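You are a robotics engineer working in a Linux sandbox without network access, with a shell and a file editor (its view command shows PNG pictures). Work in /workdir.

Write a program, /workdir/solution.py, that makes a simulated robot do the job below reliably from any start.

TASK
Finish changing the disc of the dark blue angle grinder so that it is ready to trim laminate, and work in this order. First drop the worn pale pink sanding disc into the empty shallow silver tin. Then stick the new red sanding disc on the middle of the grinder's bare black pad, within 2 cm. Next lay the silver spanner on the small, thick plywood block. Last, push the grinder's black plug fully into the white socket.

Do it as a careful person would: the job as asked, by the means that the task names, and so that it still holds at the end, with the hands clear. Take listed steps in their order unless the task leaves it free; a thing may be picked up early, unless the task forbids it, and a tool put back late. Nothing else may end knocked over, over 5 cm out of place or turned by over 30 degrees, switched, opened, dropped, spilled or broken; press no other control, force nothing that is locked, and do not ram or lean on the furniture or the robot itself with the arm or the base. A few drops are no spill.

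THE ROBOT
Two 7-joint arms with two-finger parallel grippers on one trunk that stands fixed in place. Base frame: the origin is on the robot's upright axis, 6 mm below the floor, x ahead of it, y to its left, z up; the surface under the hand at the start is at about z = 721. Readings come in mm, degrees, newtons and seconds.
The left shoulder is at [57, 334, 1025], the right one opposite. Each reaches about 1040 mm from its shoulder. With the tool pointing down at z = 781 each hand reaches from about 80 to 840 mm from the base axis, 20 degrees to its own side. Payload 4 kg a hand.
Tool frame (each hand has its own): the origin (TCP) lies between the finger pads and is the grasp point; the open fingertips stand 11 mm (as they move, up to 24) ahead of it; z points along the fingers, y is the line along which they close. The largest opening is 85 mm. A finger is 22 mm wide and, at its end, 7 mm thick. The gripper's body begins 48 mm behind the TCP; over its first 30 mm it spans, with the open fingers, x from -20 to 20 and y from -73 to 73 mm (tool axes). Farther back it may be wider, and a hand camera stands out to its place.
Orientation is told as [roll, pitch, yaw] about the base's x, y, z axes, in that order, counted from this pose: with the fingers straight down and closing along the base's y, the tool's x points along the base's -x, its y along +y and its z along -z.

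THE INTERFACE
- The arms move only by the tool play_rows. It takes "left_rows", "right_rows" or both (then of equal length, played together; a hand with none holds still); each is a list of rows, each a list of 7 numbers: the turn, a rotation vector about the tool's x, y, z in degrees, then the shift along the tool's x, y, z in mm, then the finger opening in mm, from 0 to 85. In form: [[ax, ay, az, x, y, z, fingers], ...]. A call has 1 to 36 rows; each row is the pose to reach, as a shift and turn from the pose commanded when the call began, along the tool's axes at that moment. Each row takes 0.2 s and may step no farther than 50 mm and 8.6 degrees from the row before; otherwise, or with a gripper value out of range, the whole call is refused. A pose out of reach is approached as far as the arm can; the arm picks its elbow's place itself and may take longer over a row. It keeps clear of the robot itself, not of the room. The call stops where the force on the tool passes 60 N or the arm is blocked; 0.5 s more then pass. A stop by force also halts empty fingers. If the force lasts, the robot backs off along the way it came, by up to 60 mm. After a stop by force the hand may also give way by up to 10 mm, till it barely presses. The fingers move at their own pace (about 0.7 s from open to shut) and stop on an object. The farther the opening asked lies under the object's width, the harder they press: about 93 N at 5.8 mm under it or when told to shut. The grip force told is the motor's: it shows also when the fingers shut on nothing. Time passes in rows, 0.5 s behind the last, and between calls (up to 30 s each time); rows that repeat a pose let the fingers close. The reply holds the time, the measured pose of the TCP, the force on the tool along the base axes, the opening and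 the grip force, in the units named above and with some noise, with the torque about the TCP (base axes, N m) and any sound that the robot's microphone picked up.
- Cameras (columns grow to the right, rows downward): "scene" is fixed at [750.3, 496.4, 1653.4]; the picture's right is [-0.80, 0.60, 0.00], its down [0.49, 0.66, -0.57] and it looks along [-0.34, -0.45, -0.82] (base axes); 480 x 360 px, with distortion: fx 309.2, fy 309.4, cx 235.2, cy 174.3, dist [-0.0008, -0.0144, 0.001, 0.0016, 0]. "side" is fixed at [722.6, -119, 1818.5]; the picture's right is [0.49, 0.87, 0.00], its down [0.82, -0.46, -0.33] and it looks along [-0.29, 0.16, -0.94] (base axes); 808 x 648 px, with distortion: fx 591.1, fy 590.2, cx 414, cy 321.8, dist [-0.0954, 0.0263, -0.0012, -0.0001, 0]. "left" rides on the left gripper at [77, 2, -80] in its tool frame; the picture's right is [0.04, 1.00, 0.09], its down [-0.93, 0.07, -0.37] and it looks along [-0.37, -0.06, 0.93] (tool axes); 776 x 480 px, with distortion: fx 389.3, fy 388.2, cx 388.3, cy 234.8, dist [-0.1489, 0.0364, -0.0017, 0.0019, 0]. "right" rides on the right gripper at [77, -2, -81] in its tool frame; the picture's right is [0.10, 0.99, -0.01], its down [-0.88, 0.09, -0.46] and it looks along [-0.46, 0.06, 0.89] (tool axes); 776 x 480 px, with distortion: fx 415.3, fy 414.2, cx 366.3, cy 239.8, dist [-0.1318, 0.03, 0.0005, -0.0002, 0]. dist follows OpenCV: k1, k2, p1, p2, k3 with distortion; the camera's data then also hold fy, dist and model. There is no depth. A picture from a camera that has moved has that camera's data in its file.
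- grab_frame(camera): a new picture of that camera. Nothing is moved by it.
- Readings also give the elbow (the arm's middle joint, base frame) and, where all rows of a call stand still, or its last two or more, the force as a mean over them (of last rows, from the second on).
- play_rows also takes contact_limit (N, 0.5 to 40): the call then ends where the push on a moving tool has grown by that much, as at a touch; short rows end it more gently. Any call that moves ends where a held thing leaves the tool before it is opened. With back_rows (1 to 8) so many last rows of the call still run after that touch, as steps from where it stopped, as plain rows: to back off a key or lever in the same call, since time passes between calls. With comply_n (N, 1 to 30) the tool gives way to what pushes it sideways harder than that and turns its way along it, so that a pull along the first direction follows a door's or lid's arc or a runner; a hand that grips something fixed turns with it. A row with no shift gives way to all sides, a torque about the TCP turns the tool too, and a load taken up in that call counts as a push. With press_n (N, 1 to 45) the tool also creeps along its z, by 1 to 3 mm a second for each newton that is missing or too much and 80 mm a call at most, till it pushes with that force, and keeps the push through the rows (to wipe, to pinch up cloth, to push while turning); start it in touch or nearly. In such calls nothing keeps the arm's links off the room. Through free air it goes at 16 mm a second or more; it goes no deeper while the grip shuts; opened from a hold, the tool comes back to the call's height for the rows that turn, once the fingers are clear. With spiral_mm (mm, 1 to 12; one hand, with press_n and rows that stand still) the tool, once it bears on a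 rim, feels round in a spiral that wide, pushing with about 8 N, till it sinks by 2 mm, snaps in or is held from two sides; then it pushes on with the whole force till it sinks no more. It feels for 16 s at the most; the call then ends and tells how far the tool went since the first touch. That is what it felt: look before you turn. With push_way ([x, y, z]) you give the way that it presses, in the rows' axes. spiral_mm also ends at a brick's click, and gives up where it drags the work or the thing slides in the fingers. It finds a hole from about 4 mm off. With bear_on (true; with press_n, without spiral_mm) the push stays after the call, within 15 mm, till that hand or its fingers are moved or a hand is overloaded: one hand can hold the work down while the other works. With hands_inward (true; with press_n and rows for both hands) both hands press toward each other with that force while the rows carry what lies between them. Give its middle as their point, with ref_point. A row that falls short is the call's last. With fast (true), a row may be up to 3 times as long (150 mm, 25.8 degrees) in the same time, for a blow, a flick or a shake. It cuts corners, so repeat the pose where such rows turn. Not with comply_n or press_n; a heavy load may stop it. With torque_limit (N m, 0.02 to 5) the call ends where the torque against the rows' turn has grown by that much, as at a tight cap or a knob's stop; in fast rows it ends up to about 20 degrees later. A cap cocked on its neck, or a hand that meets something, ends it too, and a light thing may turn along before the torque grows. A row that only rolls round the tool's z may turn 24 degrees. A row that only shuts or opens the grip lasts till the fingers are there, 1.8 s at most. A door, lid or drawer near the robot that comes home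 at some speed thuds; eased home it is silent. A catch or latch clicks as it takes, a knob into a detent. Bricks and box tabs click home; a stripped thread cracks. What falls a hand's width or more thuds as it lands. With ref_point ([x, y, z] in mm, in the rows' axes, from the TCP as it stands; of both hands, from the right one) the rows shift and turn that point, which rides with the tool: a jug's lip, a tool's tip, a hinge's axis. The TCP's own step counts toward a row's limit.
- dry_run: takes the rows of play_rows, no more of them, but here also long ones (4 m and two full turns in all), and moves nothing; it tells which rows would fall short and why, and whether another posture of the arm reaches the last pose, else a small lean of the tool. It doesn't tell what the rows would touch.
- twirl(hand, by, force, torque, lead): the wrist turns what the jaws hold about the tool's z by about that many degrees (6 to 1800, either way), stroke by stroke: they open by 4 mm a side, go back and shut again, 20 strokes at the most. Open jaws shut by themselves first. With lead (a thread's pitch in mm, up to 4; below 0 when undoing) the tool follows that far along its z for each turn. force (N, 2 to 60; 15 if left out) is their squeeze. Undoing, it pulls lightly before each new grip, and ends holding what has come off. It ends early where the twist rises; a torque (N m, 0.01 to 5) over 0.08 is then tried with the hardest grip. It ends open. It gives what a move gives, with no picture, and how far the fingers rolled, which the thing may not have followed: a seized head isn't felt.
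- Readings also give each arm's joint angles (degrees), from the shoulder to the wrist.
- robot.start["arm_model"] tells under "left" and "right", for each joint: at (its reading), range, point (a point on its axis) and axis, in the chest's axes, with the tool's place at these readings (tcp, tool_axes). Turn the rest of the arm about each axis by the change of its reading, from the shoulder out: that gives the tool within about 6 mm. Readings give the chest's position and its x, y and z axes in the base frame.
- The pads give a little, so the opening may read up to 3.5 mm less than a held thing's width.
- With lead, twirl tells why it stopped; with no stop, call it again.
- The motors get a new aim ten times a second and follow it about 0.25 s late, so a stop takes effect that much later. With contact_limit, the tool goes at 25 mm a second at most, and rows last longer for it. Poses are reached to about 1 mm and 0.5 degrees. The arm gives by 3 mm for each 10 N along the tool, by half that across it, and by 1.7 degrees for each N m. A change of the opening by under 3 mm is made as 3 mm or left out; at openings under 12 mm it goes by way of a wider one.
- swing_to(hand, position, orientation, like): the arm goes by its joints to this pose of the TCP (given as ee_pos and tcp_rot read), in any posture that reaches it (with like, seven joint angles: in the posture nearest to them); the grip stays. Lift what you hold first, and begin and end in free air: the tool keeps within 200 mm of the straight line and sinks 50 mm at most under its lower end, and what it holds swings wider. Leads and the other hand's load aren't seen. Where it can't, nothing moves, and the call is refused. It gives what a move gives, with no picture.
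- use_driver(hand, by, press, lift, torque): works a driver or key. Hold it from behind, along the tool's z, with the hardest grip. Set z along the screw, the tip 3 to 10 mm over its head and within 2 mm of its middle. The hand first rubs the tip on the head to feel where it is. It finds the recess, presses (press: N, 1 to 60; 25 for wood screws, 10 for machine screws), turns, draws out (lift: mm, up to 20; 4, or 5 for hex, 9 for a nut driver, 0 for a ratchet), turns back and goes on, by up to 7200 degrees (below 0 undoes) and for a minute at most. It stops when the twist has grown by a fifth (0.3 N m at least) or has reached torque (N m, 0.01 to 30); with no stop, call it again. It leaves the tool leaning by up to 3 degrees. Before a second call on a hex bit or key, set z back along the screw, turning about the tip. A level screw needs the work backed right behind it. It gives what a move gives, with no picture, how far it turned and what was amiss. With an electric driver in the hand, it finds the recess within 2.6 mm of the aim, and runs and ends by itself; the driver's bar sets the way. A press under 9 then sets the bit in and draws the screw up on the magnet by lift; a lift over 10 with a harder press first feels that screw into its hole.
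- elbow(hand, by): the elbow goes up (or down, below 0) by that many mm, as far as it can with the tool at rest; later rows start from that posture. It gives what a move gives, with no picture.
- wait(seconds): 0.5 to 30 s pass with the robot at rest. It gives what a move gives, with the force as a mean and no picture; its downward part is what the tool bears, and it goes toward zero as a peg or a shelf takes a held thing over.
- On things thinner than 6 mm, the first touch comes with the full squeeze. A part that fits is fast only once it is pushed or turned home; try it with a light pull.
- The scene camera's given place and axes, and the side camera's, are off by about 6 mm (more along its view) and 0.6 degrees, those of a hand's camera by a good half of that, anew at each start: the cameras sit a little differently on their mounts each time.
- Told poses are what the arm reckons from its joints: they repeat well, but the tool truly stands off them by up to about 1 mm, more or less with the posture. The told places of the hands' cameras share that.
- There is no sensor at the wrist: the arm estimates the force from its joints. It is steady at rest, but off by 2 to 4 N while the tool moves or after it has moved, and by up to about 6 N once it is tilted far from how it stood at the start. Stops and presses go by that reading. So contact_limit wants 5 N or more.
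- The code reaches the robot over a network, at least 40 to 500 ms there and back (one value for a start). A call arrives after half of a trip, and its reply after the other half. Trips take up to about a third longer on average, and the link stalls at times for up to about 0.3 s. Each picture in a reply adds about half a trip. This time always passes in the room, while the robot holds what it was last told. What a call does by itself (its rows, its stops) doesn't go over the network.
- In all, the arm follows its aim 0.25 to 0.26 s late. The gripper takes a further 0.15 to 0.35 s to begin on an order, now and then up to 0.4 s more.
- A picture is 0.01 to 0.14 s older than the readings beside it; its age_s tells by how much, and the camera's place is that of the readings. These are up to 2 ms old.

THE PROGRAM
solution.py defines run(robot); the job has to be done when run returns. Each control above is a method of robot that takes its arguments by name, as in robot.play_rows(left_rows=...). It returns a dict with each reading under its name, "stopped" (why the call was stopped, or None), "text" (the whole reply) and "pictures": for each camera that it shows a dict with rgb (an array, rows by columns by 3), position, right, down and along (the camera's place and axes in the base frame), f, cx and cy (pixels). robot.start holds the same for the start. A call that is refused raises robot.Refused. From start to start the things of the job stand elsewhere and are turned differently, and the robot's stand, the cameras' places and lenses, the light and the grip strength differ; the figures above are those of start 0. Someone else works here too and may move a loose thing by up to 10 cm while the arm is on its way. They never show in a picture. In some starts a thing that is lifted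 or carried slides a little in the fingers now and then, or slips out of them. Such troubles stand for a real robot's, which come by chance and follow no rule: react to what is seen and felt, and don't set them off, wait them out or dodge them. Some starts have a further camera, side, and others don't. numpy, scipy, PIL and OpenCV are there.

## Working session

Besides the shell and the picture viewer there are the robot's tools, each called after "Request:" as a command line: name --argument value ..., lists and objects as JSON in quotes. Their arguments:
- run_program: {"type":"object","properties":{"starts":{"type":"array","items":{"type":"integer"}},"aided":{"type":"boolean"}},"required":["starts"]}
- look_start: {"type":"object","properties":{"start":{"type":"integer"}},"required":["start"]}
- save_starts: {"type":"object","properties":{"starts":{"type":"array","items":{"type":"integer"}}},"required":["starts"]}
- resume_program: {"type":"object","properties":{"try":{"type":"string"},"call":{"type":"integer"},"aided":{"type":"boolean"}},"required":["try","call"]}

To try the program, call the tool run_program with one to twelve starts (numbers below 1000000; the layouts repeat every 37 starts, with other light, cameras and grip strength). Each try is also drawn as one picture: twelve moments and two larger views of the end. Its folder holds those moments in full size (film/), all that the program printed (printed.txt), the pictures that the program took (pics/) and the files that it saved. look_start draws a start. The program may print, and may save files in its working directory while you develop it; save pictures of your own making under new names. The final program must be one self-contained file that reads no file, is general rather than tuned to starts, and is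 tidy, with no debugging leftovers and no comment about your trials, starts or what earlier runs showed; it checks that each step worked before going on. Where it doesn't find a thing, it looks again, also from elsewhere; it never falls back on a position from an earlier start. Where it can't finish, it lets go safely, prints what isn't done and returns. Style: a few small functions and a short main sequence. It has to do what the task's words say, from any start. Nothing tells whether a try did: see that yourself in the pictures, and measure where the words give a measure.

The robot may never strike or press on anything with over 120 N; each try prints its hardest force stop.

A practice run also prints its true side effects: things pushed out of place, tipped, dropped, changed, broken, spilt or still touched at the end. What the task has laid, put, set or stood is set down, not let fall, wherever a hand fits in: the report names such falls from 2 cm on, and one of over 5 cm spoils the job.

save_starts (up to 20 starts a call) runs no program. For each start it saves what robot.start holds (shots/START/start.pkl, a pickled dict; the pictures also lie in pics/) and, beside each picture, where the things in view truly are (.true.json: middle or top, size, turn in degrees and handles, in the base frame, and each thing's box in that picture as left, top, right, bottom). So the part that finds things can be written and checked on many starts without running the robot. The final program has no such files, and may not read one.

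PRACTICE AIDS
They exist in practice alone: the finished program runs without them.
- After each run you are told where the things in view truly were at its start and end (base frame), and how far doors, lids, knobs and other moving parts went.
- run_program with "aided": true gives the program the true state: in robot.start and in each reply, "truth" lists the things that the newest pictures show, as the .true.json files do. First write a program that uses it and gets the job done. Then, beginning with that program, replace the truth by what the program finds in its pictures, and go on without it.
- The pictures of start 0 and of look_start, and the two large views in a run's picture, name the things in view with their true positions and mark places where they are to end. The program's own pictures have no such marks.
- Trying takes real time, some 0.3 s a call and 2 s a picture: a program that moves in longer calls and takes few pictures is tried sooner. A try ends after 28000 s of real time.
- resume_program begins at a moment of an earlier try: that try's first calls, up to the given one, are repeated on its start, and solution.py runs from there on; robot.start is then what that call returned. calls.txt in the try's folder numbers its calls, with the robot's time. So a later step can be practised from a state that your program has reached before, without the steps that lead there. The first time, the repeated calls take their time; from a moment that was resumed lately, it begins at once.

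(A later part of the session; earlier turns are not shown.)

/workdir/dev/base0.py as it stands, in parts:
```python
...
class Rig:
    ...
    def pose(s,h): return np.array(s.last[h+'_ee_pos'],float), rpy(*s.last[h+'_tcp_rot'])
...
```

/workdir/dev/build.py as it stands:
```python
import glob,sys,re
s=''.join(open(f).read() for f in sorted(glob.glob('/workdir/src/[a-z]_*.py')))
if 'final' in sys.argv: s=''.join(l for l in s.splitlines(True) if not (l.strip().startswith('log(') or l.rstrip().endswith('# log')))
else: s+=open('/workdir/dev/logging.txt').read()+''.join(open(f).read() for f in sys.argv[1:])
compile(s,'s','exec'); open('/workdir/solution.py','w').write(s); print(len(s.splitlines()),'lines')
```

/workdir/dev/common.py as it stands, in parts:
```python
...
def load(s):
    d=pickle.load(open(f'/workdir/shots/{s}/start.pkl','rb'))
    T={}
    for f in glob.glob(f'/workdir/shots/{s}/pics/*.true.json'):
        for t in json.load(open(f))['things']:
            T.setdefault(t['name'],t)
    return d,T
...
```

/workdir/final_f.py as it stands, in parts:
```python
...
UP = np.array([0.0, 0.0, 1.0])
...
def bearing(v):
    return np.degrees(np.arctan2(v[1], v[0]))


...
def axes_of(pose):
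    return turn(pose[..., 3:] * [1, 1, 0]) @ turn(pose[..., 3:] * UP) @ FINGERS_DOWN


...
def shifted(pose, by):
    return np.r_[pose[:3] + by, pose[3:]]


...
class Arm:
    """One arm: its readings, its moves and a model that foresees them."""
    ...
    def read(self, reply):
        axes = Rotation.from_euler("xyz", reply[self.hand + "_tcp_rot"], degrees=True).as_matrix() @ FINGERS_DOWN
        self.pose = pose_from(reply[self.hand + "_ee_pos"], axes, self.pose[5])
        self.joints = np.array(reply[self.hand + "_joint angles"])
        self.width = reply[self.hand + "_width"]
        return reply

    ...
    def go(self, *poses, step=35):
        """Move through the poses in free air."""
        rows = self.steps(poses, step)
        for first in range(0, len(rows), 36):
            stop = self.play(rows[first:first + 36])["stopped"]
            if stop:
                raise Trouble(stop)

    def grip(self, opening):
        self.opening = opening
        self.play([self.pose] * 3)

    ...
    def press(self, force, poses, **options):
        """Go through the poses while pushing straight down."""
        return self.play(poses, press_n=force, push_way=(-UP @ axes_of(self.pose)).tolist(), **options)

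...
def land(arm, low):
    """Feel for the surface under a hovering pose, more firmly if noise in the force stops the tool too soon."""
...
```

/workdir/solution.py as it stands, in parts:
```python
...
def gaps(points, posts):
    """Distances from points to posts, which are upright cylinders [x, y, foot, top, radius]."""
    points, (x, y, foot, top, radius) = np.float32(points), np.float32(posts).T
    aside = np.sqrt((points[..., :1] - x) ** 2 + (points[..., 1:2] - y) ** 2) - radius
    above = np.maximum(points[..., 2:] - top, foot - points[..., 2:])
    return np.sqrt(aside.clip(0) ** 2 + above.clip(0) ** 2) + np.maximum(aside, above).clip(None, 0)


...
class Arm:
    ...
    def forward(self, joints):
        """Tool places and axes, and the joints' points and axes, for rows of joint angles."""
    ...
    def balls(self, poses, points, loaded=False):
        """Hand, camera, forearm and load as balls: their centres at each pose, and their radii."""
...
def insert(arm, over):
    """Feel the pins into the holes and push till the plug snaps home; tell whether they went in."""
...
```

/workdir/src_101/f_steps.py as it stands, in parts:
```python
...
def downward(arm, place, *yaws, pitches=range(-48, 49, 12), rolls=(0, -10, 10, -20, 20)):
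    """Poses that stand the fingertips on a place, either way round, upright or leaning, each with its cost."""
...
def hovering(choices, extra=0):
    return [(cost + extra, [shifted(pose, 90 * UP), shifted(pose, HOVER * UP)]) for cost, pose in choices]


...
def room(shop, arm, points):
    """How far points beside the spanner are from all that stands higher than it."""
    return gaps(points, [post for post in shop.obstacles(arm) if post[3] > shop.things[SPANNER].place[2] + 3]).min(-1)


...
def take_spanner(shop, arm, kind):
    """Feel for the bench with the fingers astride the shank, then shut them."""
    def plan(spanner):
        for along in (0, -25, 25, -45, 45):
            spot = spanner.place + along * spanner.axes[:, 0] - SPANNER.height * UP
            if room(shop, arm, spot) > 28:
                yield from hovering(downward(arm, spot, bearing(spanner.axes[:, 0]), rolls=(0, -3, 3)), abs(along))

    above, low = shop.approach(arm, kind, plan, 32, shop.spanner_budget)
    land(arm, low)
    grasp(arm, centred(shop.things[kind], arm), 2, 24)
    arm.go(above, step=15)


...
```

Request:
resume_program --try "102_start243" --call 123

```text
start 243: the program ran to its end; ended at 390 s after 55 calls; force stops 0; side effects: none; picture: runs/105_start243/film.png
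truly, at the start (base frame, mm): used sanding disc middle [514.0, -62.0, 812.0], turned 91.0 degrees; shallow tin middle [719.0, 10.0, 725.0], turned 13.0 degrees; new coarse disc middle [502.0, 119.0, 772.0], turned 91.0 degrees; grinder pad face top [668.0, 397.0, 795.0], turned 91.0 degrees; spanner middle [745.0, 100.0, 705.0], turned 167.0 degrees; plywood block middle [418.0, 249.0, 709.0], turned -153.0 degrees; grinder plug middle [410.0, -200.0, 721.0], turned -24.0 degrees; socket middle [385.0, -347.0, 730.0], turned 91.0 degrees; glue spreader middle [592.0, 251.0, 965.0], turned 176.0 degrees; cut-off glue bottle middle [592.0, 251.0, 833.0], turned 151.0 degrees; wood stain tin middle [533.0, -56.0, 756.0], turned 91.0 degrees; claw hammer middle [546.0, -345.0, 715.0], turned 98.0 degrees; laminate chip middle [624.0, -242.0, 702.0], turned 169.0 degrees; small wax polish tin middle [502.0, 119.0, 736.0], turned 91.0 degrees; amber screw tub middle [748.0, -208.0, 738.0], turned 123.0 degrees; grinder pad middle [668.0, 397.0, 789.0], turned to 0.0 degrees (shut 0.0, open 360.0)
truly, at the end (base frame, mm): used sanding disc middle [726.0, 7.0, 706.0], turned 78.0 degrees; shallow tin middle [722.0, 6.0, 725.0], turned 12.0 degrees; new coarse disc middle [672.0, 395.0, 795.0], turned 21.0 degrees; grinder pad face top [668.0, 397.0, 795.0], turned 91.0 degrees; spanner middle [744.0, 90.0, 705.0], turned 174.0 degrees; plywood block middle [418.0, 249.0, 709.0], turned -153.0 degrees; grinder plug middle [410.0, -200.0, 721.0], turned -24.0 degrees; socket middle [385.0, -347.0, 730.0], turned 91.0 degrees; cut-off glue bottle middle [592.0, 251.0, 833.0], turned 151.0 degrees; laminate chip middle [723.0, 247.0, 702.0], turned -124.0 degrees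; small wax polish tin middle [503.0, 121.0, 736.0], turned 91.0 degrees; glue spreader middle [592.0, 251.0, 965.0], turned 176.0 degrees; wood stain tin middle [533.0, -56.0, 756.0], turned 91.0 degrees; laminate chip middle [736.0, 326.0, 702.0], turned 111.0 degrees; grinder pad middle [668.0, 397.0, 789.0], turned to 0.0 degrees (shut 0.0, open 360.0); grinder switch middle [578.0, 364.0, 729.0], slid to 0.0 (shut 0.0, open 10.0)
truly, parts that move: grinder pad turns from 0 (shut) to 360 (open) degrees: 0 at the start, 0 to 0 on the way, 0 at the end; grinder switch slides from 0 (shut) to 10 (open) mm: 0 at the start, 0 to 0 on the way, 0 at the end
inward 10 landed z 728.4 w 22.0 again True 727.7 shut z 730.1 width 0.0
inward 14 landed z 729.0 w 22.0 again True 729.8 shut z 730.1 width 0.0
inward 6 landed z 728.5 w 22.0 again True 729.6 shut z 730.0 width 0.0
inward 0 landed z 729.8 w 22.0 again True 730.4 shut z 730.4 width 0.0
inward 20 landed z 730.0 w 22.0 again True 730.0 shut z 730.3 width 0.0
inward 25 landed z 730.3 w 22.0 again True 727.8 shut z 730.4 width 0.0
```

```bash
cd /workdir && cp final_f.py solution.py; grep -n "land(arm, low)" -A3 src/f_steps.py; ls runs | sed 's/.*start//' | sort -n | uniq | tr '\n' ' '
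```

```text
31:def land(arm, low):
32-    """Feel for the surface under a hovering pose, more firmly if noise in the force stops the tool too soon."""
33-    for force in (6, 8, 10):
34-        touched = arm.touch(low, force) or arm.touch(shifted(low, -(HOVER + 12) * UP), force)
--
47:    land(arm, low)
48-    arm.go(shifted(arm.pose, 1.5 * UP))
49-    arm.press(force, [arm.pose] * 10)
50-    log("pressed", (arm.pose - low).round(1))
--
244:            land(arm, low)
245-            arm.go(shifted(arm.pose, 1.5 * UP))
246-            arm.touch(shifted(arm.pose, far * heading(way)), 8)
247-            arm.go(above)
--
261:    land(arm, low)
262-    grasp(arm, centred(shop.things[kind], arm), 2, 24)
263-    arm.go(above, step=15)
264-
--
276:    land(arm, low)
277-    arm.go(shifted(arm.pose, 1.5 * UP))
278-    release(shop, arm, 35)
279-    arm.go(above)
0 1 2 3 4 5 6 7 8 9 11 14 16 22 23 25 30 33 34 35 36 40 42 46 48 53 59 60 67 74 75 76 77 78 80 81 82 84 86 87 88 89 90 91 92 93 94 95 98 99 100 101 102 103 104 105 106 107 108 109 110 111 112 113 114 115 116 117 118 119 120 121 122 123 124 125 126 127 128 129 130 131 132 133 134 135 136 137 138 139 140 141 142 143 144 145 146 147 148 149 150 151 152 153 154 155 156 157 158 159 160 161 162 163 164 165 166 167 168 169 170 171 172 173 174 175 176 177 178 179 180 181 182 183 184 185 186 187 188 189 190 191 192 193 194 195 196 197 198 199 200 201 202 203 204 205 206 207 208 209 210 211 212 213 214 215 216 217 218 219 220 221 222 223 224 225 226 227 228 229 230 231 232 233 234 235 236 237 238 239 240 241 242 243 244 245 246 247 248 262 264 265 266 283 
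```

```bash
cd /workdir && cat > /tmp/diag.txt <<'E'


def run(robot):
    arm = Arm(robot, "left"); arm.opening = 32
    top = arm.pose.copy()
    print('top', top.round(1).tolist())
    for name, off in (('bare bench', [10, 55, 0]), ('bare bench', [10, 55, 0]), ('bare bench', [10, 55, 0]), ('spanner', [0, 0, 0])):
        above = shifted(top, np.array(off) - 50 * UP)
        try:
            arm.go(above)
            land(arm, shifted(above, -22 * UP))
            z = arm.pose[2]
            r = arm.press(10, [arm.pose] * 5)
            z2 = arm.pose[2]
            arm.grip(0)
            print(name, 'landed z', round(z, 1), 'pressed z', round(z2, 1), r['left_ft_force'], r['left_ft_torque'], 'shut z', round(arm.pose[2], 1), 'width', arm.width)
            arm.grip(32)
            arm.go(above)
        except Trouble as t:
            print(name, t)
    arm.go(top)
E
cat final_f.py /tmp/diag.txt > solution.py
```

```text
(no output)
```

Request:
resume_program --try "102_start243" --call 123

```text
start 243: the program ran to its end; ended at 346 s after 29 calls; force stops 0; side effects: none; picture: runs/106_start243/film.png
truly, at the start (base frame, mm): used sanding disc middle [514.0, -62.0, 812.0], turned 91.0 degrees; shallow tin middle [719.0, 10.0, 725.0], turned 13.0 degrees; new coarse disc middle [502.0, 119.0, 772.0], turned 91.0 degrees; grinder pad face top [668.0, 397.0, 795.0], turned 91.0 degrees; spanner middle [745.0, 100.0, 705.0], turned 167.0 degrees; plywood block middle [418.0, 249.0, 709.0], turned -153.0 degrees; grinder plug middle [410.0, -200.0, 721.0], turned -24.0 degrees; socket middle [385.0, -347.0, 730.0], turned 91.0 degrees; glue spreader middle [592.0, 251.0, 965.0], turned 176.0 degrees; cut-off glue bottle middle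 [592.0, 251.0, 833.0], turned 151.0 degrees; wood stain tin middle [533.0, -56.0, 756.0], turned 91.0 degrees; claw hammer middle [546.0, -345.0, 715.0], turned 98.0 degrees; laminate chip middle [624.0, -242.0, 702.0], turned 169.0 degrees; small wax polish tin middle [502.0, 119.0, 736.0], turned 91.0 degrees; amber screw tub middle [748.0, -208.0, 738.0], turned 123.0 degrees; grinder pad middle [668.0, 397.0, 789.0], turned to 0.0 degrees (shut 0.0, open 360.0)
truly, at the end (base frame, mm): used sanding disc middle [721.0, 15.0, 706.0], turned 77.0 degrees; shallow tin middle [721.0, 10.0, 725.0], turned 13.0 degrees; new coarse disc middle [672.0, 395.0, 795.0], turned 21.0 degrees; grinder pad face top [668.0, 397.0, 795.0], turned 91.0 degrees; spanner middle [743.0, 97.0, 705.0], turned 165.0 degrees; plywood block middle [418.0, 249.0, 709.0], turned -153.0 degrees; grinder plug middle [410.0, -200.0, 721.0], turned -24.0 degrees; socket middle [385.0, -347.0, 730.0], turned 91.0 degrees; cut-off glue bottle middle [592.0, 251.0, 833.0], turned 151.0 degrees; laminate chip middle [723.0, 247.0, 702.0], turned -124.0 degrees; small wax polish tin middle [503.0, 121.0, 736.0], turned 91.0 degrees; glue spreader middle [592.0, 251.0, 965.0], turned 176.0 degrees; wood stain tin middle [533.0, -56.0, 756.0], turned 91.0 degrees; laminate chip middle [736.0, 326.0, 702.0], turned 111.0 degrees; grinder pad middle [668.0, 397.0, 789.0], turned to 0.0 degrees (shut 0.0, open 360.0); grinder switch middle [578.0, 364.0, 729.0], slid to 0.0 (shut 0.0, open 10.0)
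truly, parts that move: grinder pad turns from 0 (shut) to 360 (open) degrees: 0 at the start, 0 to 0 on the way, 0 at the end; grinder switch slides from 0 (shut) to 10 (open) mm: 0 at the start, 0 to 0 on the way, 0 at the end
top [700.9, 110.2, 814.9, 0.2, -0.0, 166.9]
bare bench landed z 724.9 pressed z 724.8 [-4.3, 3.0, 10.6] [-0.32, 0.11, 0.03] shut z 725.4 width 0.0
bare bench landed z 724.9 pressed z 724.7 [-4.5, 3.0, 11.0] [-0.24, 0.0, -0.08] shut z 725.1 width 0.0
bare bench landed z 724.7 pressed z 724.8 [-5.3, 2.3, 9.8] [-0.18, -0.06, -0.06] shut z 725.3 width 0.0
spanner landed z 726.7 pressed z 726.4 [-1.4, 0.5, 10.2] [-0.24, -0.15, -0.04] shut z 726.6 width 17.6
```

Request:
resume_program --try "102_start243" --call 211

```text
start 243: the program ran to its end; ended at 604 s after 29 calls; force stops 0; side effects: none; picture: runs/107_start243/film.png
truly, at the start (base frame, mm): used sanding disc middle [514.0, -62.0, 812.0], turned 91.0 degrees; shallow tin middle [719.0, 10.0, 725.0], turned 13.0 degrees; new coarse disc middle [502.0, 119.0, 772.0], turned 91.0 degrees; grinder pad face top [668.0, 397.0, 795.0], turned 91.0 degrees; spanner middle [745.0, 100.0, 705.0], turned 167.0 degrees; plywood block middle [418.0, 249.0, 709.0], turned -153.0 degrees; grinder plug middle [410.0, -200.0, 721.0], turned -24.0 degrees; socket middle [385.0, -347.0, 730.0], turned 91.0 degrees; glue spreader middle [592.0, 251.0, 965.0], turned 176.0 degrees; cut-off glue bottle middle [592.0, 251.0, 833.0], turned 151.0 degrees; wood stain tin middle [533.0, -56.0, 756.0], turned 91.0 degrees; claw hammer middle [546.0, -345.0, 715.0], turned 98.0 degrees; laminate chip middle [624.0, -242.0, 702.0], turned 169.0 degrees; small wax polish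 tin middle [502.0, 119.0, 736.0], turned 91.0 degrees; amber screw tub middle [748.0, -208.0, 738.0], turned 123.0 degrees; grinder pad middle [668.0, 397.0, 789.0], turned to 0.0 degrees (shut 0.0, open 360.0)
truly, at the end (base frame, mm): used sanding disc middle [723.0, 20.0, 706.0], turned 83.0 degrees; shallow tin middle [719.0, 16.0, 725.0], turned 17.0 degrees; new coarse disc middle [672.0, 395.0, 795.0], turned 21.0 degrees; grinder pad face top [668.0, 397.0, 795.0], turned 91.0 degrees; spanner middle [657.0, 77.0, 705.0], turned -176.0 degrees; plywood block middle [418.0, 249.0, 709.0], turned -153.0 degrees; grinder plug middle [410.0, -200.0, 721.0], turned -24.0 degrees; socket middle [385.0, -347.0, 730.0], turned 91.0 degrees; cut-off glue bottle middle [592.0, 251.0, 833.0], turned 151.0 degrees; small wax polish tin middle [503.0, 121.0, 736.0], turned 91.0 degrees; laminate chip middle [723.0, 247.0, 702.0], turned -124.0 degrees; wood stain tin middle [533.0, -56.0, 756.0], turned 91.0 degrees; glue spreader middle [592.0, 251.0, 965.0], turned 176.0 degrees; laminate chip middle [736.0, 326.0, 702.0], turned 111.0 degrees; grinder switch middle [578.0, 364.0, 729.0], slid to 0.0 (shut 0.0, open 10.0); grinder pad middle [668.0, 397.0, 789.0], turned to 0.0 degrees (shut 0.0, open 360.0)
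truly, parts that move: grinder pad turns from 0 (shut) to 360 (open) degrees: 0 at the start, 0 to 0 on the way, 0 at the end; grinder switch slides from 0 (shut) to 10 (open) mm: 0 at the start, 0 to 0 on the way, 0 at the end
top [661.5, 89.6, 814.7, -0.1, 0.1, 0.2]
bare bench landed z 724.9 pressed z 724.6 [-2.3, 2.9, 10.2] [-0.28, 0.24, -0.08] shut z 725.3 width 0.0
bare bench landed z 724.8 pressed z 724.7 [-3.4, 0.6, 9.8] [0.08, 0.13, -0.08] shut z 725.2 width 0.0
bare bench landed z 724.7 pressed z 724.6 [-3.7, 0.8, 9.9] [-0.01, 0.26, -0.11] shut z 725.4 width 0.0
spanner landed z 729.4 pressed z 728.7 [-1.5, 0.6, 9.8] [-0.34, 0.02, -0.05] shut z 730.6 width 0.0
```

```bash
cd /workdir && cp final_f.py solution.py
```

```text
(no output)
```

```bash
cd /workdir && sed -n 360,420p solution.py; python3 - <<'E'
import sys,pickle,glob,json,numpy as np,types
sys.path.insert(0,'/workdir'); import final_f as S
np.set_printoptions(suppress=True,linewidth=200)
st=pickle.load(open(sorted(glob.glob('shots/*/start.pkl'))[0],'rb'))
for s in (21,58,95,132,169):
    for f in glob.glob(f'shots/{s}/pics/*scene.true.json'):
        print(s,[(t['name'],t.get('centre'),t['size']) for t in json.load(open(f))['things'] if t['name'] in('shallow tin','spanner')])
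arm=S.Arm(types.SimpleNamespace(start=st),'left'); arm.width=32
for pose,tin in (([701.4,109.7,724.8,0,0,166.9],(720,13)),([661.5,89.6,724.8,0,0,0.2],(719,16))):
  for R in (56,60):
    c,r=arm.balls(np.array([pose]),arm.forward(arm.joints[None])[2])
    print(R,(S.gaps(c[0],[[*tin,702,749,R]])[:,0]-r).round(0)[:16])
E
cat dev/stress.sh; sed -n 1,200p dev/fake.py
```

```text
    """Correct the cameras' mounts by the marks that the views share; give the height of the bench."""
    sift, pairs = cv2.SIFT_create(1500, contrastThreshold=0.008), []
    marks = [(view, *sift.detectAndCompute(view.grey, view.free.astype(np.uint8))) for view in views]
    for (a, keys_a, looks_a), (b, keys_b, looks_b) in itertools.combinations(marks, 2):
        pixels = np.array([(keys_a[m.queryIdx].pt, keys_b[m.trainIdx].pt)
                           for m, rival in cv2.BFMatcher().knnMatch(looks_a, looks_b, k=2)
                           if m.distance < 0.75 * rival.distance])
        if len(pixels):
            points, miss = crossing(a, pixels[:, 0], b, pixels[:, 1])
            sound = (np.abs(miss) < 15) & (np.abs(points - [600, 0, 800]) < [350, 700, 250]).all(1)
            if sound.sum() >= 10:
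                pairs.append((a, pixels[sound, 0], b, pixels[sound, 1]))

    def misses(errors):
        for arm, error in zip(arms, errors.reshape(-1, 6)):
            arm.camera_error = error * [3, 3, 6, 0.3, 0.3, 0.3]
        for view in views:
            view.correct(view.arm.camera_error)
        return np.concatenate([crossing(*pair)[1] for pair in pairs] + [np.repeat(errors / 10, 100)])

    misses(optimize.least_squares(misses, np.zeros(6 * len(arms)), loss="cauchy", f_scale=0.7, max_nfev=25).x)
    points = np.concatenate([crossing(*pair)[0] for pair in pairs])
    _, cell, crowd = np.unique(points[:, :2] // 50, axis=0, return_inverse=True, return_counts=True)
    area, levels = np.histogram(points[:, 2], np.arange(550, 1050, 0.5), weights=1 / (crowd[cell] + 3))
    return levels[ndimage.gaussian_filter1d(area, 3).argmax()]


# ---------------------------------------------------------- finding things

def ring(radius, x=0.0, count=48):
    """An outline: rows of a point and the direction of the edge there."""
    angles = np.arange(count) * 360 / count
    return np.c_[radius * heading(angles) + [x, 0, 0], heading(angles + 90)]


def sides(length, width, count=12, taper=0.0):
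    """The two long sides of an oblong."""
    return np.array([[x * length, side * (width + x * taper) / 2, 0, -side, 0, 0]
                     for side in (1, -1) for x in np.linspace(-0.45, 0.45, count)])


def oblong(length, width):
    return np.r_[sides(length, width), sides(width, length)[:, [1, 0, 2, 4, 3, 5]] * [1, 1, 1, 1, -1, 1]]


@dataclass(eq=False)
class Kind:
    """How a thing's top looks."""
    name: str
    height: float           # over the bench, as a rule
    outline: np.ndarray
    period: int             # the outline repeats after this turn
    inset: float            # the colour holds this far inside the outline
    colour: tuple
    spread: tuple
    least: float = 0.3      # share of the outline that has to be seen
    beyond: object = None   # edges that must not be there
    parts: int = 1          # so many equal parts of the outline must each be there
    solid: object = None    # gives the outline of a thing that is not flat


21 [('shallow tin', [719.0, 10.0, 725.0], [120.0, 117.0, 48.0]), ('spanner', [745.0, 100.0, 705.0], [154.0, 27.0, 8.0])]
169 [('shallow tin', [719.0, 10.0, 725.0], [120.0, 117.0, 48.0]), ('spanner', [745.0, 100.0, 705.0], [154.0, 27.0, 8.0])]
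56 [ 17.  23.  11.  -0.  22.  39.  71.  96.  52.  56.  51.  57.  78.  47.  79. 109.]
60 [ 13.  19.   7.  -4.  22.  37.  69.  96.  48.  52.  47.  53.  74.  44.  77. 108.]
56 [ 50.  44.  44.  49.  70.  43.  56. 127.  22.  13.   9.  -0.  22.  37.  52. 112.]
60 [ 46.  40.  40.  45.  66.  41.  55. 124.  18.   9.   5.  -4.  22.  36.  51. 110.]
export OMP_NUM_THREADS=1 OPENBLAS_NUM_THREADS=1
(for m in ${1:-0 6 12}; do python3 fake.py 188 193 190 172 114 119 3 -s -m$m; done > /tmp/s1 2>&1 & for m in ${2:-3 9 15}; do python3 fake.py 188 193 190 172 114 119 3 -s -m$m; done > /tmp/s2 2>&1; wait)
cat /tmp/s1 /tmp/s2 | sed -E 's/bring !spanner\|?/!/g; s/reach_o ([0-9]+) g[-0-9]+ \([0-9]+\) p[0-9]+\*?\|/r\1 /g; s/push !/P/g; s/rows [0-9]+ calls [0-9]+ //' | awk -F'!' 'NF>4 || /Not done/' | cut -c1-330
# reachability of the planned moves on all layouts, with a kinematic stand-in for the robot
exec(open('/workdir/dev/lab.py').read())
VERB='-v' in sys.argv
OUT=[]
def log(*a):
    if a[0] in('choose','TROUBLE'):
        import inspect as I
        names=[f.function for f in I.stack()[1:7]]
        who=[n for n in names if n not in('choose','travel','approach')][0]
        OUT.append((who,a))
        if VERB: print('  ',who,*a)
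class Robot:
    class Refused(Exception): pass
    def __init__(s,d): s.start=d; s.st=dict(d); s.m={h:Arm(s,h) for h in('left','right')}; s.rows=0; s.calls=0; s.w=1.2
    def put(s,h,p,q):
        s.st[h+'_ee_pos']=p[:3]; s.st[h+'_tcp_rot']=Rotation.from_matrix(axes_of(p)@FINGERS_DOWN).as_euler('xyz',degrees=True); s.st[h+'_joint angles']=q; s.m[h].pose=p; s.m[h].joints=q
    def play_rows(s,**k):
        h='left' if 'left_rows' in k else 'right'; rows=np.array(k[h+'_rows']); m=s.m[h]; A=axes_of(m.pose); p0=p=m.pose; q=m.joints[None]; assert len(rows)<=36,len(rows)
        last=np.zeros(7); far=-(A@rows[-1,3:6])[2]; hit='contact_limit' in k and (abs(far-30)<.1 or abs(far-10)<.1)
        if 'spiral_mm' in k: p0=shifted(p0,-25*UP)
        for r in rows:
            assert np.linalg.norm(r[3:6]-last[3:6])<50 and np.linalg.norm(turn_of(turn(last[:3]).T@turn(r[:3])))<8.6; last=r
            p=pose_from(p0[:3]+A@r[3:6],A@turn(r[:3]),p[5]); q,_,miss=m.follow(q,p[None])
            if hit and np.linalg.norm(r[3:6])>(17 if far>20 else 1): break
        s.rows+=len(rows); s.calls+=1
        s.put(h,p,q[0]); s.st[h+'_width']=rows[-1,6] or s.w; s.st['heard']='snap'; s.st['stopped']='touch' if hit else None
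        return dict(s.st)
    def swing_to(s,hand,position,orientation,like):
        m=s.m[hand]; q=np.array([like],float); pl,ax,_,_=m.forward(q)
        for p in np.linspace(pose_from(pl[0],ax[0],0),m.pose,20): q,_,_=m.follow(q,p[None])
        OUT.append(('swing',('TROUBLE',str(m.joints[:3].round())))); s.put(hand,m.pose,q[0]); return dict(s.st)
def explain(arm,route,posts):
    q,last=arm.joints[None],arm.pose
    for leg,goal in enumerate(route):
        G=[];M=[];Q=[]
        for p in np.linspace(last,goal,14)[1:]:
            q,pts,miss=arm.follow(q,p[None]); c,rad=arm.balls(p[None],pts,0<leg<=TRANSIT); g=(gaps(c,posts)-rad[:,None])[0]; G.append((round(float(g.min())),*map(int,np.unravel_index(g.argmin(),g.shape)))); M.append(miss[0]); Q.append(q[0])
        print('      leg',leg,goal.round(),'gap,ball,post',min(G),np.round(posts[min(G)[2]]),'miss %.0f'%max(M),q[0].round(),'minq2 %.0f'%np.min(Q,0)[1])
        last=goal
choose0=Arm.choose; touch0=Arm.touch
def choose(arm,options,posts,bench,budget):
    options=list(options)
    try: return choose0(arm,options,posts,bench,budget)
    except Trouble:
        if '-k' in sys.argv: sys.argv.remove('-k')
        elif '-x' in sys.argv or ('-xl' in sys.argv and arm.load):
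            print(len(options),"options",{tuple(by_point(p[-1],-TIP*UP)[:2].round().tolist()) for c,p in options})
            G=np.array([p for c,p in options]); D=np.array([[*t,*p] for p in G for t in arm.transits(p[0],[0],[540],[[0,1]])]); H=np.array([c for c,p in options])+arm.rate(D,posts,TRANSIT).reshape(len(G),-1).min(1); print('hopes',np.sort(H)[:8].round())
            g,p=arm.debug; m=np.minimum(g.min(1),p).reshape(len(G),-1).max(1)
            R=np.array([[*t,*p] for p in G[np.argsort(-m)[:8]] for t in arm.transits(p[0],(bench+100,bench+180,bench+270,1130))]); arm.rate(R,posts); g,p=arm.debug
            for i in {np.minimum(g.min(1),p).argmax()}: print('   route',g[i].min(),p[i]); explain(arm,R[i],posts)
            sys.exit()
        raise
Arm.choose=choose
def tilt_of(s):
    f=f'/workdir/data/{s}.plug'
    return pickle.load(open(f,'rb')) if os.path.exists(f) else None
for s in [int(a) for a in sys.argv[1:] if a.isdigit()] or range(37):
    d,T=load(s); OUT.clear(); t0=time.time()
    if os.path.exists(f'/workdir/data/{s}.pkl'): T={**pickle.load(open(f'/workdir/data/{s}.pkl','rb'))[11]['truth'],**T}
    d0=dict(d); d0.update({k:v for k,v in load(0)[0].items() if k.startswith(('left','right','arm_model','chest'))})
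    r=Robot(d0); shop=Shop(r); shop.bench=T['plywood block']['foot_top_z'][0]; shop.scale=sc=T['grinder pad face']['size'][0]/100
    def th(k,n,scale=None,dz=0): t=T[n]; return Thing(k,top(t)+dz*UP,turn(UP*t['yaw']),scale or t['size'][0]/np.ptp(k.outline[:,0]))
    for k,n in((PAD,'grinder pad face'),(WORN,'used sanding disc'),(NEW,'new coarse disc'),(TIN,'shallow tin'),(TUB,'amber screw tub'),(BOTTLE,'cut-off glue bottle'),(BLOCK,'plywood block'),(SOCKET,'socket')):
        if n in T: shop.things[k]=th(k,n)
    shop.things[SPANNER]=th(SPANNER,'spanner',dz=-5); p=th(PLUG,'grinder plug',sc); pp=tilt_of(s)
    shop.things[PLUG]=p._replace(place=np.r_[p.place[:2],shop.bench+30*sc]) if pp is None else p._replace(place=pp[0],axes=pp[1])
    shop.things[GRINDER]=Thing(GRINDER,shop.things[PAD].place-130*heading(T['socket']['yaw']-90),np.eye(3),1)
    if 'wood stain tin' not in T: t=T['used sanding disc']; T['wood stain tin']=dict(t,centre=t['centre']+20*sc*heading(T['socket']['yaw']-80),size=np.multiply(t['size'],1.085))
    if 'small wax polish tin' not in T: t=T['new coarse disc']; T['small wax polish tin']=dict(t,size=np.multiply(t['size'],.72))
    shop.stands={WORN:th(WORN,'wood stain tin'),NEW:th(NEW,'small wax polish tin')}
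    for a in sys.argv:
        if a.startswith('-m'):
            rng=np.random.default_rng([s,int(a[2:])]); k=(SPANNER,TIN,BLOCK)[int(a[2:])%3]; t=shop.things[k]
            P=[q for o in shop.things if o not in(k,PAD) for q in shop.posts_of(o)]+[x.post() for x in shop.stands.values()]
            while True:
                n=t._replace(place=t.place+rng.uniform(60,100)*heading(rng.uniform(0,360)))
                if int(a[2:])>=30: n=t._replace(place=t.place+((shop.things[BLOCK].place-t.place)*rng.uniform(0,1)+rng.uniform(0,70)*heading(rng.uniform(0,360)))*[1,1,0],axes=turn(UP*rng.uniform(0,360)))
                if gaps(n.outline()[0]*[1,1,0]+(shop.bench+3)*UP,P).min()>(1 if int(a[2:])>=30 else 8) and n.place[0]>shop.things[SOCKET].place[0]-20: break
            shop.things[k]=n; print(k.name,n.place[:2].round(),end=' ')
    for a in sys.argv:
        if a.startswith('-p'): x,y,w=map(float,a[2:].split(',')); shop.things[SPANNER]=shop.things[SPANNER]._replace(place=np.r_[x,y,shop.things[SPANNER].place[2]],axes=turn(UP*w))
    if '-42' in sys.argv: shop.things[SPANNER]=shop.things[SPANNER]._replace(place=shop.things[SPANNER].place+[85,21,0])
    for a in shop.arms: a.go(pose_at([450,a.side*450,1140],a.side*30),pose_at([400,a.side*500,1140],a.side*30))
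    STEPS[0]=('s',lambda s:0); shop.views=[]; shop.look=lambda arm:Thing(0,by_point(arm.pose,[-77,0,80])[:3],0,0); has_stayed=lambda *a:True; rim_under=lambda d,g,v:g[0]
    def loc(kind,*a):
        r.w={SPANNER:14,PLUG:34*sc,SOCKET:34*sc}.get(kind,1.2); return shop.things[kind]
    shop.locate=loc; seen=set()
    def touch(arm,pose,force=6):
        v=(pose-arm.pose)[:3]; t=shop.things[SPANNER]
        if force==8:
            rr=(by_point(arm.pose,-TIP*UP)[:3]-t.place)@t.axes[:,0]*t.axes[:,0]; v=v-10*unit(v); w=np.cross(rr,v)/(3000+rr@rr)
            shop.things[SPANNER]=t._replace(place=t.place+v-np.cross(w,rr),axes=turn(np.degrees(np.arctan(w))*UP)@t.axes); OUT.append(('push',('T',str(v[:2].round())+' w%.0f'%np.degrees(w[2]))))
        return touch0(arm,pose,force)
    Arm.touch=touch
    def arrived(shop,arm,t):
        if np.linalg.norm((t.place-shop.things[{WORN:TIN,NEW:PAD,SPANNER:BLOCK,PLUG:SOCKET}[t.kind]].place)[:2])<30:
            if t.kind is NEW: shop.things[NEW]=t._replace(place=shop.things[PAD].place+UP)
            if t.kind is WORN: shop.things[WORN]=t._replace(place=shop.things[TIN].place-45*UP)
            return True
        seen.add(t.kind)
    in_tin=on_pad=on_block=in_socket=arrived
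    if '-s' in sys.argv:
        STEPS[1]=STEPS[2]=STEPS[4]=STEPS[0]; shop.things[WORN]=shop.things[WORN]._replace(place=shop.things[TIN].place-45*UP); shop.things[NEW]=shop.things[NEW]._replace(place=shop.things[PAD].place+UP)
    Shop0=Shop; Shop=lambda r:shop; run(r); Shop=Shop0
    print(s,'rows',r.rows,'calls',r.calls,'%.0fs'%(time.time()-t0),'look max',max(int(a[3][5:]) for w,a in OUT if w=='look_at'),'|','|'.join(w[:7]+' '+(a[3][5:]+' '+a[4].replace('gap ','g').replace('play ','p') if a[0]=='choose' else '!'+a[1]) for w,a in OUT if w not in('look_at','park','swing') and (a[0]!='choose' or int(a[3][5:])>65)),flush=True)
```

```bash
cd /workdir && diff -r src src_101 && export OMP_NUM_THREADS=1 OPENBLAS_NUM_THREADS=1 && nproc && (cd dev; python3 fake.py -s > /tmp/old_all.txt 2>&1; python3 fake.py 21 -s -v | grep -v look_at | cut -c1-200)
python3 - <<'E'
p='/workdir/src/f_steps.py'; s=open(p).read()
a='''    """Feel for the bench with the fingers astride the shank, then shut them."""
    def plan(spanner):
'''
b='''    """Feel for the bench with the fingers astride the shank, then shut them.
    A knuckle that came to rest on a neighbour would keep them too high."""
    def cramped(pose):
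        return room(shop, arm, pose[:3] + [[0, 32, -30], [0, -32, -30]] @ axes_of(pose).T).min() < 21

    def plan(spanner):
'''
c='''                yield from hovering(downward(arm, spot, bearing(spanner.axes[:, 0]), rolls=(0, -3, 3)), abs(along))
'''
d='''                holds = downward(arm, spot, bearing(spanner.axes[:, 0]), rolls=(0, -3, 3))
                yield from hovering([(cost + 150 * cramped(pose), pose) for cost, pose in holds], abs(along))
'''
assert s.count(a)==1 and s.count(c)==1
open(p,'w').write(s.replace(a,b).replace(c,d))
E
head -20 dev/lab.py; echo NEW; cd dev; python3 fake.py 21 -s -v | grep -v look_at | cut -c1-200;  python3 fake.py 21 -s -v -p661,89,180 | grep -v look_at | cut -c1-200
```

```text
1
   take_spanner choose left [701. 110. 815.   0.  -0. 167.] cost 65 gap 10 (11) play 32
   lay_spanner choose left [378. 229. 830.   0.  -0. 207.] cost 24 gap 15 (13) play 11
   park choose left [ 420.  480. 1140.    0.   -0.   70.] cost 0 gap 116 (13) play 12
21 rows 322 calls 22 4s look max 85 | 
from common import *
import sys,time
np.set_printoptions(suppress=True,linewidth=200,precision=2)
LOG={}
def log(k,*a): LOG[k]=a
for f in sorted(glob.glob('/workdir/src/[a-z]_*.py')): exec(compile(open(f).read(),f,'exec'))
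class FA:
    def __init__(s,h): s.hand=h; s.camera_error=np.zeros(6)
def ids(): return [int(a) for a in sys.argv[1:] if a.isdigit()] or sorted(int(os.path.basename(f)[:-4]) for f in glob.glob('/workdir/data/*.pkl'))
def data(s,cal=True):
    S=pickle.load(open(f'/workdir/data/{s}.pkl','rb')); arms={h:FA(h) for h in('left','right')}; V=[]
    cf=f'/workdir/data/{s}.cal'; c=pickle.load(open(cf,'rb')) if cal and os.path.exists(cf) else None
    for p in S:
        a=arms[p['hand']]; a.pose=p['pose']; a.width=p['width']; p['rgb']=cv2.imdecode(p['png'],1)
        if c: a.camera_error=c[p['hand']]
        v=View(a,p); v.tag=p['tag']; v.rgb=p['rgb']; v.truth=p['truth']; v.pose=p['pose']; v.pic=p; V.append(v)
    sv=[v for v in V if v.tag=='survey']
    if not c:
        z=calibrate(sv,list(arms.values())); c={h:a.camera_error for h,a in arms.items()}; c['z']=z; pickle.dump(c,open(cf,'wb'))
        for v in V: v.correct(v.arm.camera_error)
NEW
   take_spanner choose left [696. 111. 817.  -3. -12. 167.] cost 75 gap 13 (11) play 47
   lay_spanner choose left [381. 216. 832.   8.  -9. 222.] cost 21 gap 18 (19) play 14
   park choose left [ 420.  480. 1140.    0.   -0.   70.] cost 11 gap 116 (13) play 8
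21 rows 329 calls 22 5s look max 85 | take_sp 75 g13 (11) p47
   take_spanner choose left [656.  89. 817.   0. -12. 180.] cost 26 gap 14 (11) play 63
   lay_spanner choose left [414. 247. 832.   5. -11. 207.] cost 12 gap 17 (13) play 14
   park choose left [ 420.  480. 1140.    0.   -0.   70.] cost -0 gap 116 (13) play 20
21 rows 292 calls 22 4s look max 24 | 
```

```bash
cd /workdir/dev && export OMP_NUM_THREADS=1 OPENBLAS_NUM_THREADS=1 && python3 fake.py -s > /tmp/new_all.txt 2>&1; diff <(sed -E 's/ [0-9]+s / /' /tmp/old_all.txt) <(sed -E 's/ [0-9]+s / /' /tmp/new_all.txt) | cut -c1-260; wc -l /tmp/new_all.txt; grep -c "Not done" /tmp/old_all.txt /tmp/new_all.txt
for m in 0 1 3 4; do timeout 90 python3 fake.py 188 193 190 172 114 119 3 -s -m$m; done > /tmp/s1 2>&1; wc -l /tmp/s1; grep -c "Not done" /tmp/s1; grep -A1 "Not done" /tmp/s1 | cut -c1-300
```

```text
22c22
< 21 rows 322 calls 22 look max 85 | 
---
> 21 rows 329 calls 22 look max 85 | take_sp 75 g13 (11) p47
29c29
< 28 rows 289 calls 22 look max 27 | 
---
> 28 rows 290 calls 22 look max 27 | 
32c32
< 31 rows 309 calls 22 look max 42 | 
---
> 31 rows 308 calls 22 look max 42 | 
37 /tmp/new_all.txt
/tmp/old_all.txt:0
/tmp/new_all.txt:0
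30 /tmp/s1
2
shallow tin [737. -71.] Not done: spanner onto the block, s (the spanner did not get there).
3 rows 1834 calls 143 32s look max 196 | bring !spanner|bring !spanner|bring !spanner|bring !spanner|push_sp 141 g1 (11) p12*|push ![45. -5.] w23|bring !spanner|push_sp 113 g5 (13) p8*|push ![-43. -13.] w-0|bring !spanner|bring !spanner|bring !spanner|bring !spanner|bring !spanner|bring !spanner
--
shallow tin [728. -51.] Not done: spanner onto the block, s (the spanner did not get there).
188 rows 1515 calls 124 33s look max 196 | bring !spanner|bring !spanner|bring !spanner|bring !spanner|bring !spanner|bring !spanner|bring !spanner|bring !spanner|bring !spanner|bring !spanner|bring !spanner
```

```bash
cd /workdir && python3 dev/build.py final && cp solution.py final_g.py && diff final_f.py final_g.py; awk 'length>120' solution.py | wc -l
```

```text
1333 lines
1094c1094,1098
<     """Feel for the bench with the fingers astride the shank, then shut them."""
---
>     """Feel for the bench with the fingers astride the shank, then shut them.
>     A knuckle that came to rest on a neighbour would keep them too high."""
>     def cramped(pose):
>         return room(shop, arm, pose[:3] + [[0, 32, -30], [0, -32, -30]] @ axes_of(pose).T).min() < 21
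> 
1099c1103,1104
<                 yield from hovering(downward(arm, spot, bearing(spanner.axes[:, 0]), rolls=(0, -3, 3)), abs(along))
---
>                 holds = downward(arm, spot, bearing(spanner.axes[:, 0]), rolls=(0, -3, 3))
>                 yield from hovering([(cost + 150 * cramped(pose), pose) for cost, pose in holds], abs(along))
0
```

```bash
cd /workdir && export OMP_NUM_THREADS=1 OPENBLAS_NUM_THREADS=1 && cp -r src src_108 && cp src_101/f_steps.py src/f_steps.py && cd dev && for m in 1 4; do timeout 200 python3 fake.py 188 3 -s -m$m; done 2>&1 | cut -c1-360; cp ../src_108/f_steps.py ../src/f_steps.py; echo NEW; grep -E "^shallow" /tmp/s1 | cut -c1-260; python3 - <<'E'
from common import *
d,T=load(3)
for n in('spanner','shallow tin','wood stain tin','small wax polish tin','cut-off glue bottle','amber screw tub'):
    if n in T: print(n,T[n]['centre'],T[n]['yaw'],T[n]['size'])
E
```

```text
shallow tin [778. -50.] 188 rows 679 calls 48 10s look max 196 | bring !spanner|bring !spanner|push_sp 138 g7 (11) p5|push ![-45.   5.] w-0|take_sp 79 g16 (11) p10
shallow tin [737. -71.] Not done: spanner onto the block, s (the spanner did not get there).
3 rows 1834 calls 143 33s look max 196 | bring !spanner|bring !spanner|bring !spanner|bring !spanner|push_sp 141 g1 (11) p12*|push ![45. -5.] w23|bring !spanner|push_sp 113 g5 (13) p8*|push ![-43. -13.] w-0|bring !spanner|bring !spanner|bring !spanner|bring !spanner|bring !spanner|bring !spanner
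shallow tin [728. -51.] Not done: spanner onto the block, s (the spanner did not get there).
188 rows 1515 calls 124 32s look max 196 | bring !spanner|bring !spanner|bring !spanner|bring !spanner|bring !spanner|bring !spanner|bring !spanner|bring !spanner|bring !spanner|bring !spanner|bring !spanner
shallow tin [848. -71.] 3 rows 709 calls 48 10s look max 196 | bring !spanner|bring !spanner|push_sp 115 g19 (5) p13*|push ![-45.   5.] w-0|take_sp 76 g17 (13) p9
NEW
shallow tin [778. -50.] 188 rows 679 calls 48 10s look max 196 | bring !spanner|bring !spanner|push_sp 138 g7 (11) p5|push ![-45.   5.] w-0|take_sp 79 g16 (11) p10
shallow tin [811. -86.] 193 rows 297 calls 22 4s look max 45 | 
shallow tin [788. -31.] 190 rows 291 calls 22 4s look max 50 | 
shallow tin [745. -66.] 172 rows 468 calls 36 5s look max 59 | bring !spanner|push_sp 75 g13 (12) p32|push ![-69. -40.] w42
shallow tin [743. -77.] 114 rows 503 calls 37 7s look max 196 | bring !spanner|push_sp 142 g-1 (11) p31|push ![-80.   8.] w-42|take_sp 89 g13 (12) p5*
shallow tin [ 773. -157.] 119 rows 297 calls 22 4s look max 45 | 
shallow tin [737. -71.] Not done: spanner onto the block, s (the spanner did not get there).
shallow tin [728. -51.] Not done: spanner onto the block, s (the spanner did not get there).
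shallow tin [ 768. -161.] 193 rows 297 calls 22 4s look max 45 | 
shallow tin [864.  44.] 190 rows 291 calls 22 4s look max 50 | 
shallow tin [ 824. -165.] 172 rows 469 calls 36 6s look max 55 | bring !spanner|push ![-69. -40.] w-0
shallow tin [ 830. -164.] 114 rows 542 calls 41 8s look max 196 | bring !spanner|push_sp 69 g15 (13) p31|push ![-80.   8.] w-42|take_sp 96 g10 (13) p9*
shallow tin [789.   2.] 119 rows 297 calls 22 4s look max 45 | 
shallow tin [848. -71.] 3 rows 709 calls 48 10s look max 196 | bring !spanner|bring !spanner|push_sp 115 g19 (5) p13*|push ![-45.   5.] w-0|take_sp 76 g17 (13) p9
spanner [819.0, 71.0, 802.0] -96.0 [180.0, 31.0, 9.0]
shallow tin [796.0, -110.0, 825.0] -94.0 [136.0, 133.0, 54.0]
wood stain tin [614.0, -122.0, 860.0] 93.0 [114.0, 114.0, 125.0]
small wax polish tin [570.0, 77.0, 838.0] 93.0 [82.0, 82.0, 79.0]
cut-off glue bottle [695.0, 175.0, 948.0] 139.0 [89.0, 87.0, 300.0]
```

```bash
cd /workdir && diff -r src src_108 && cmp solution.py final_g.py && echo ready
```

```text
ready
```

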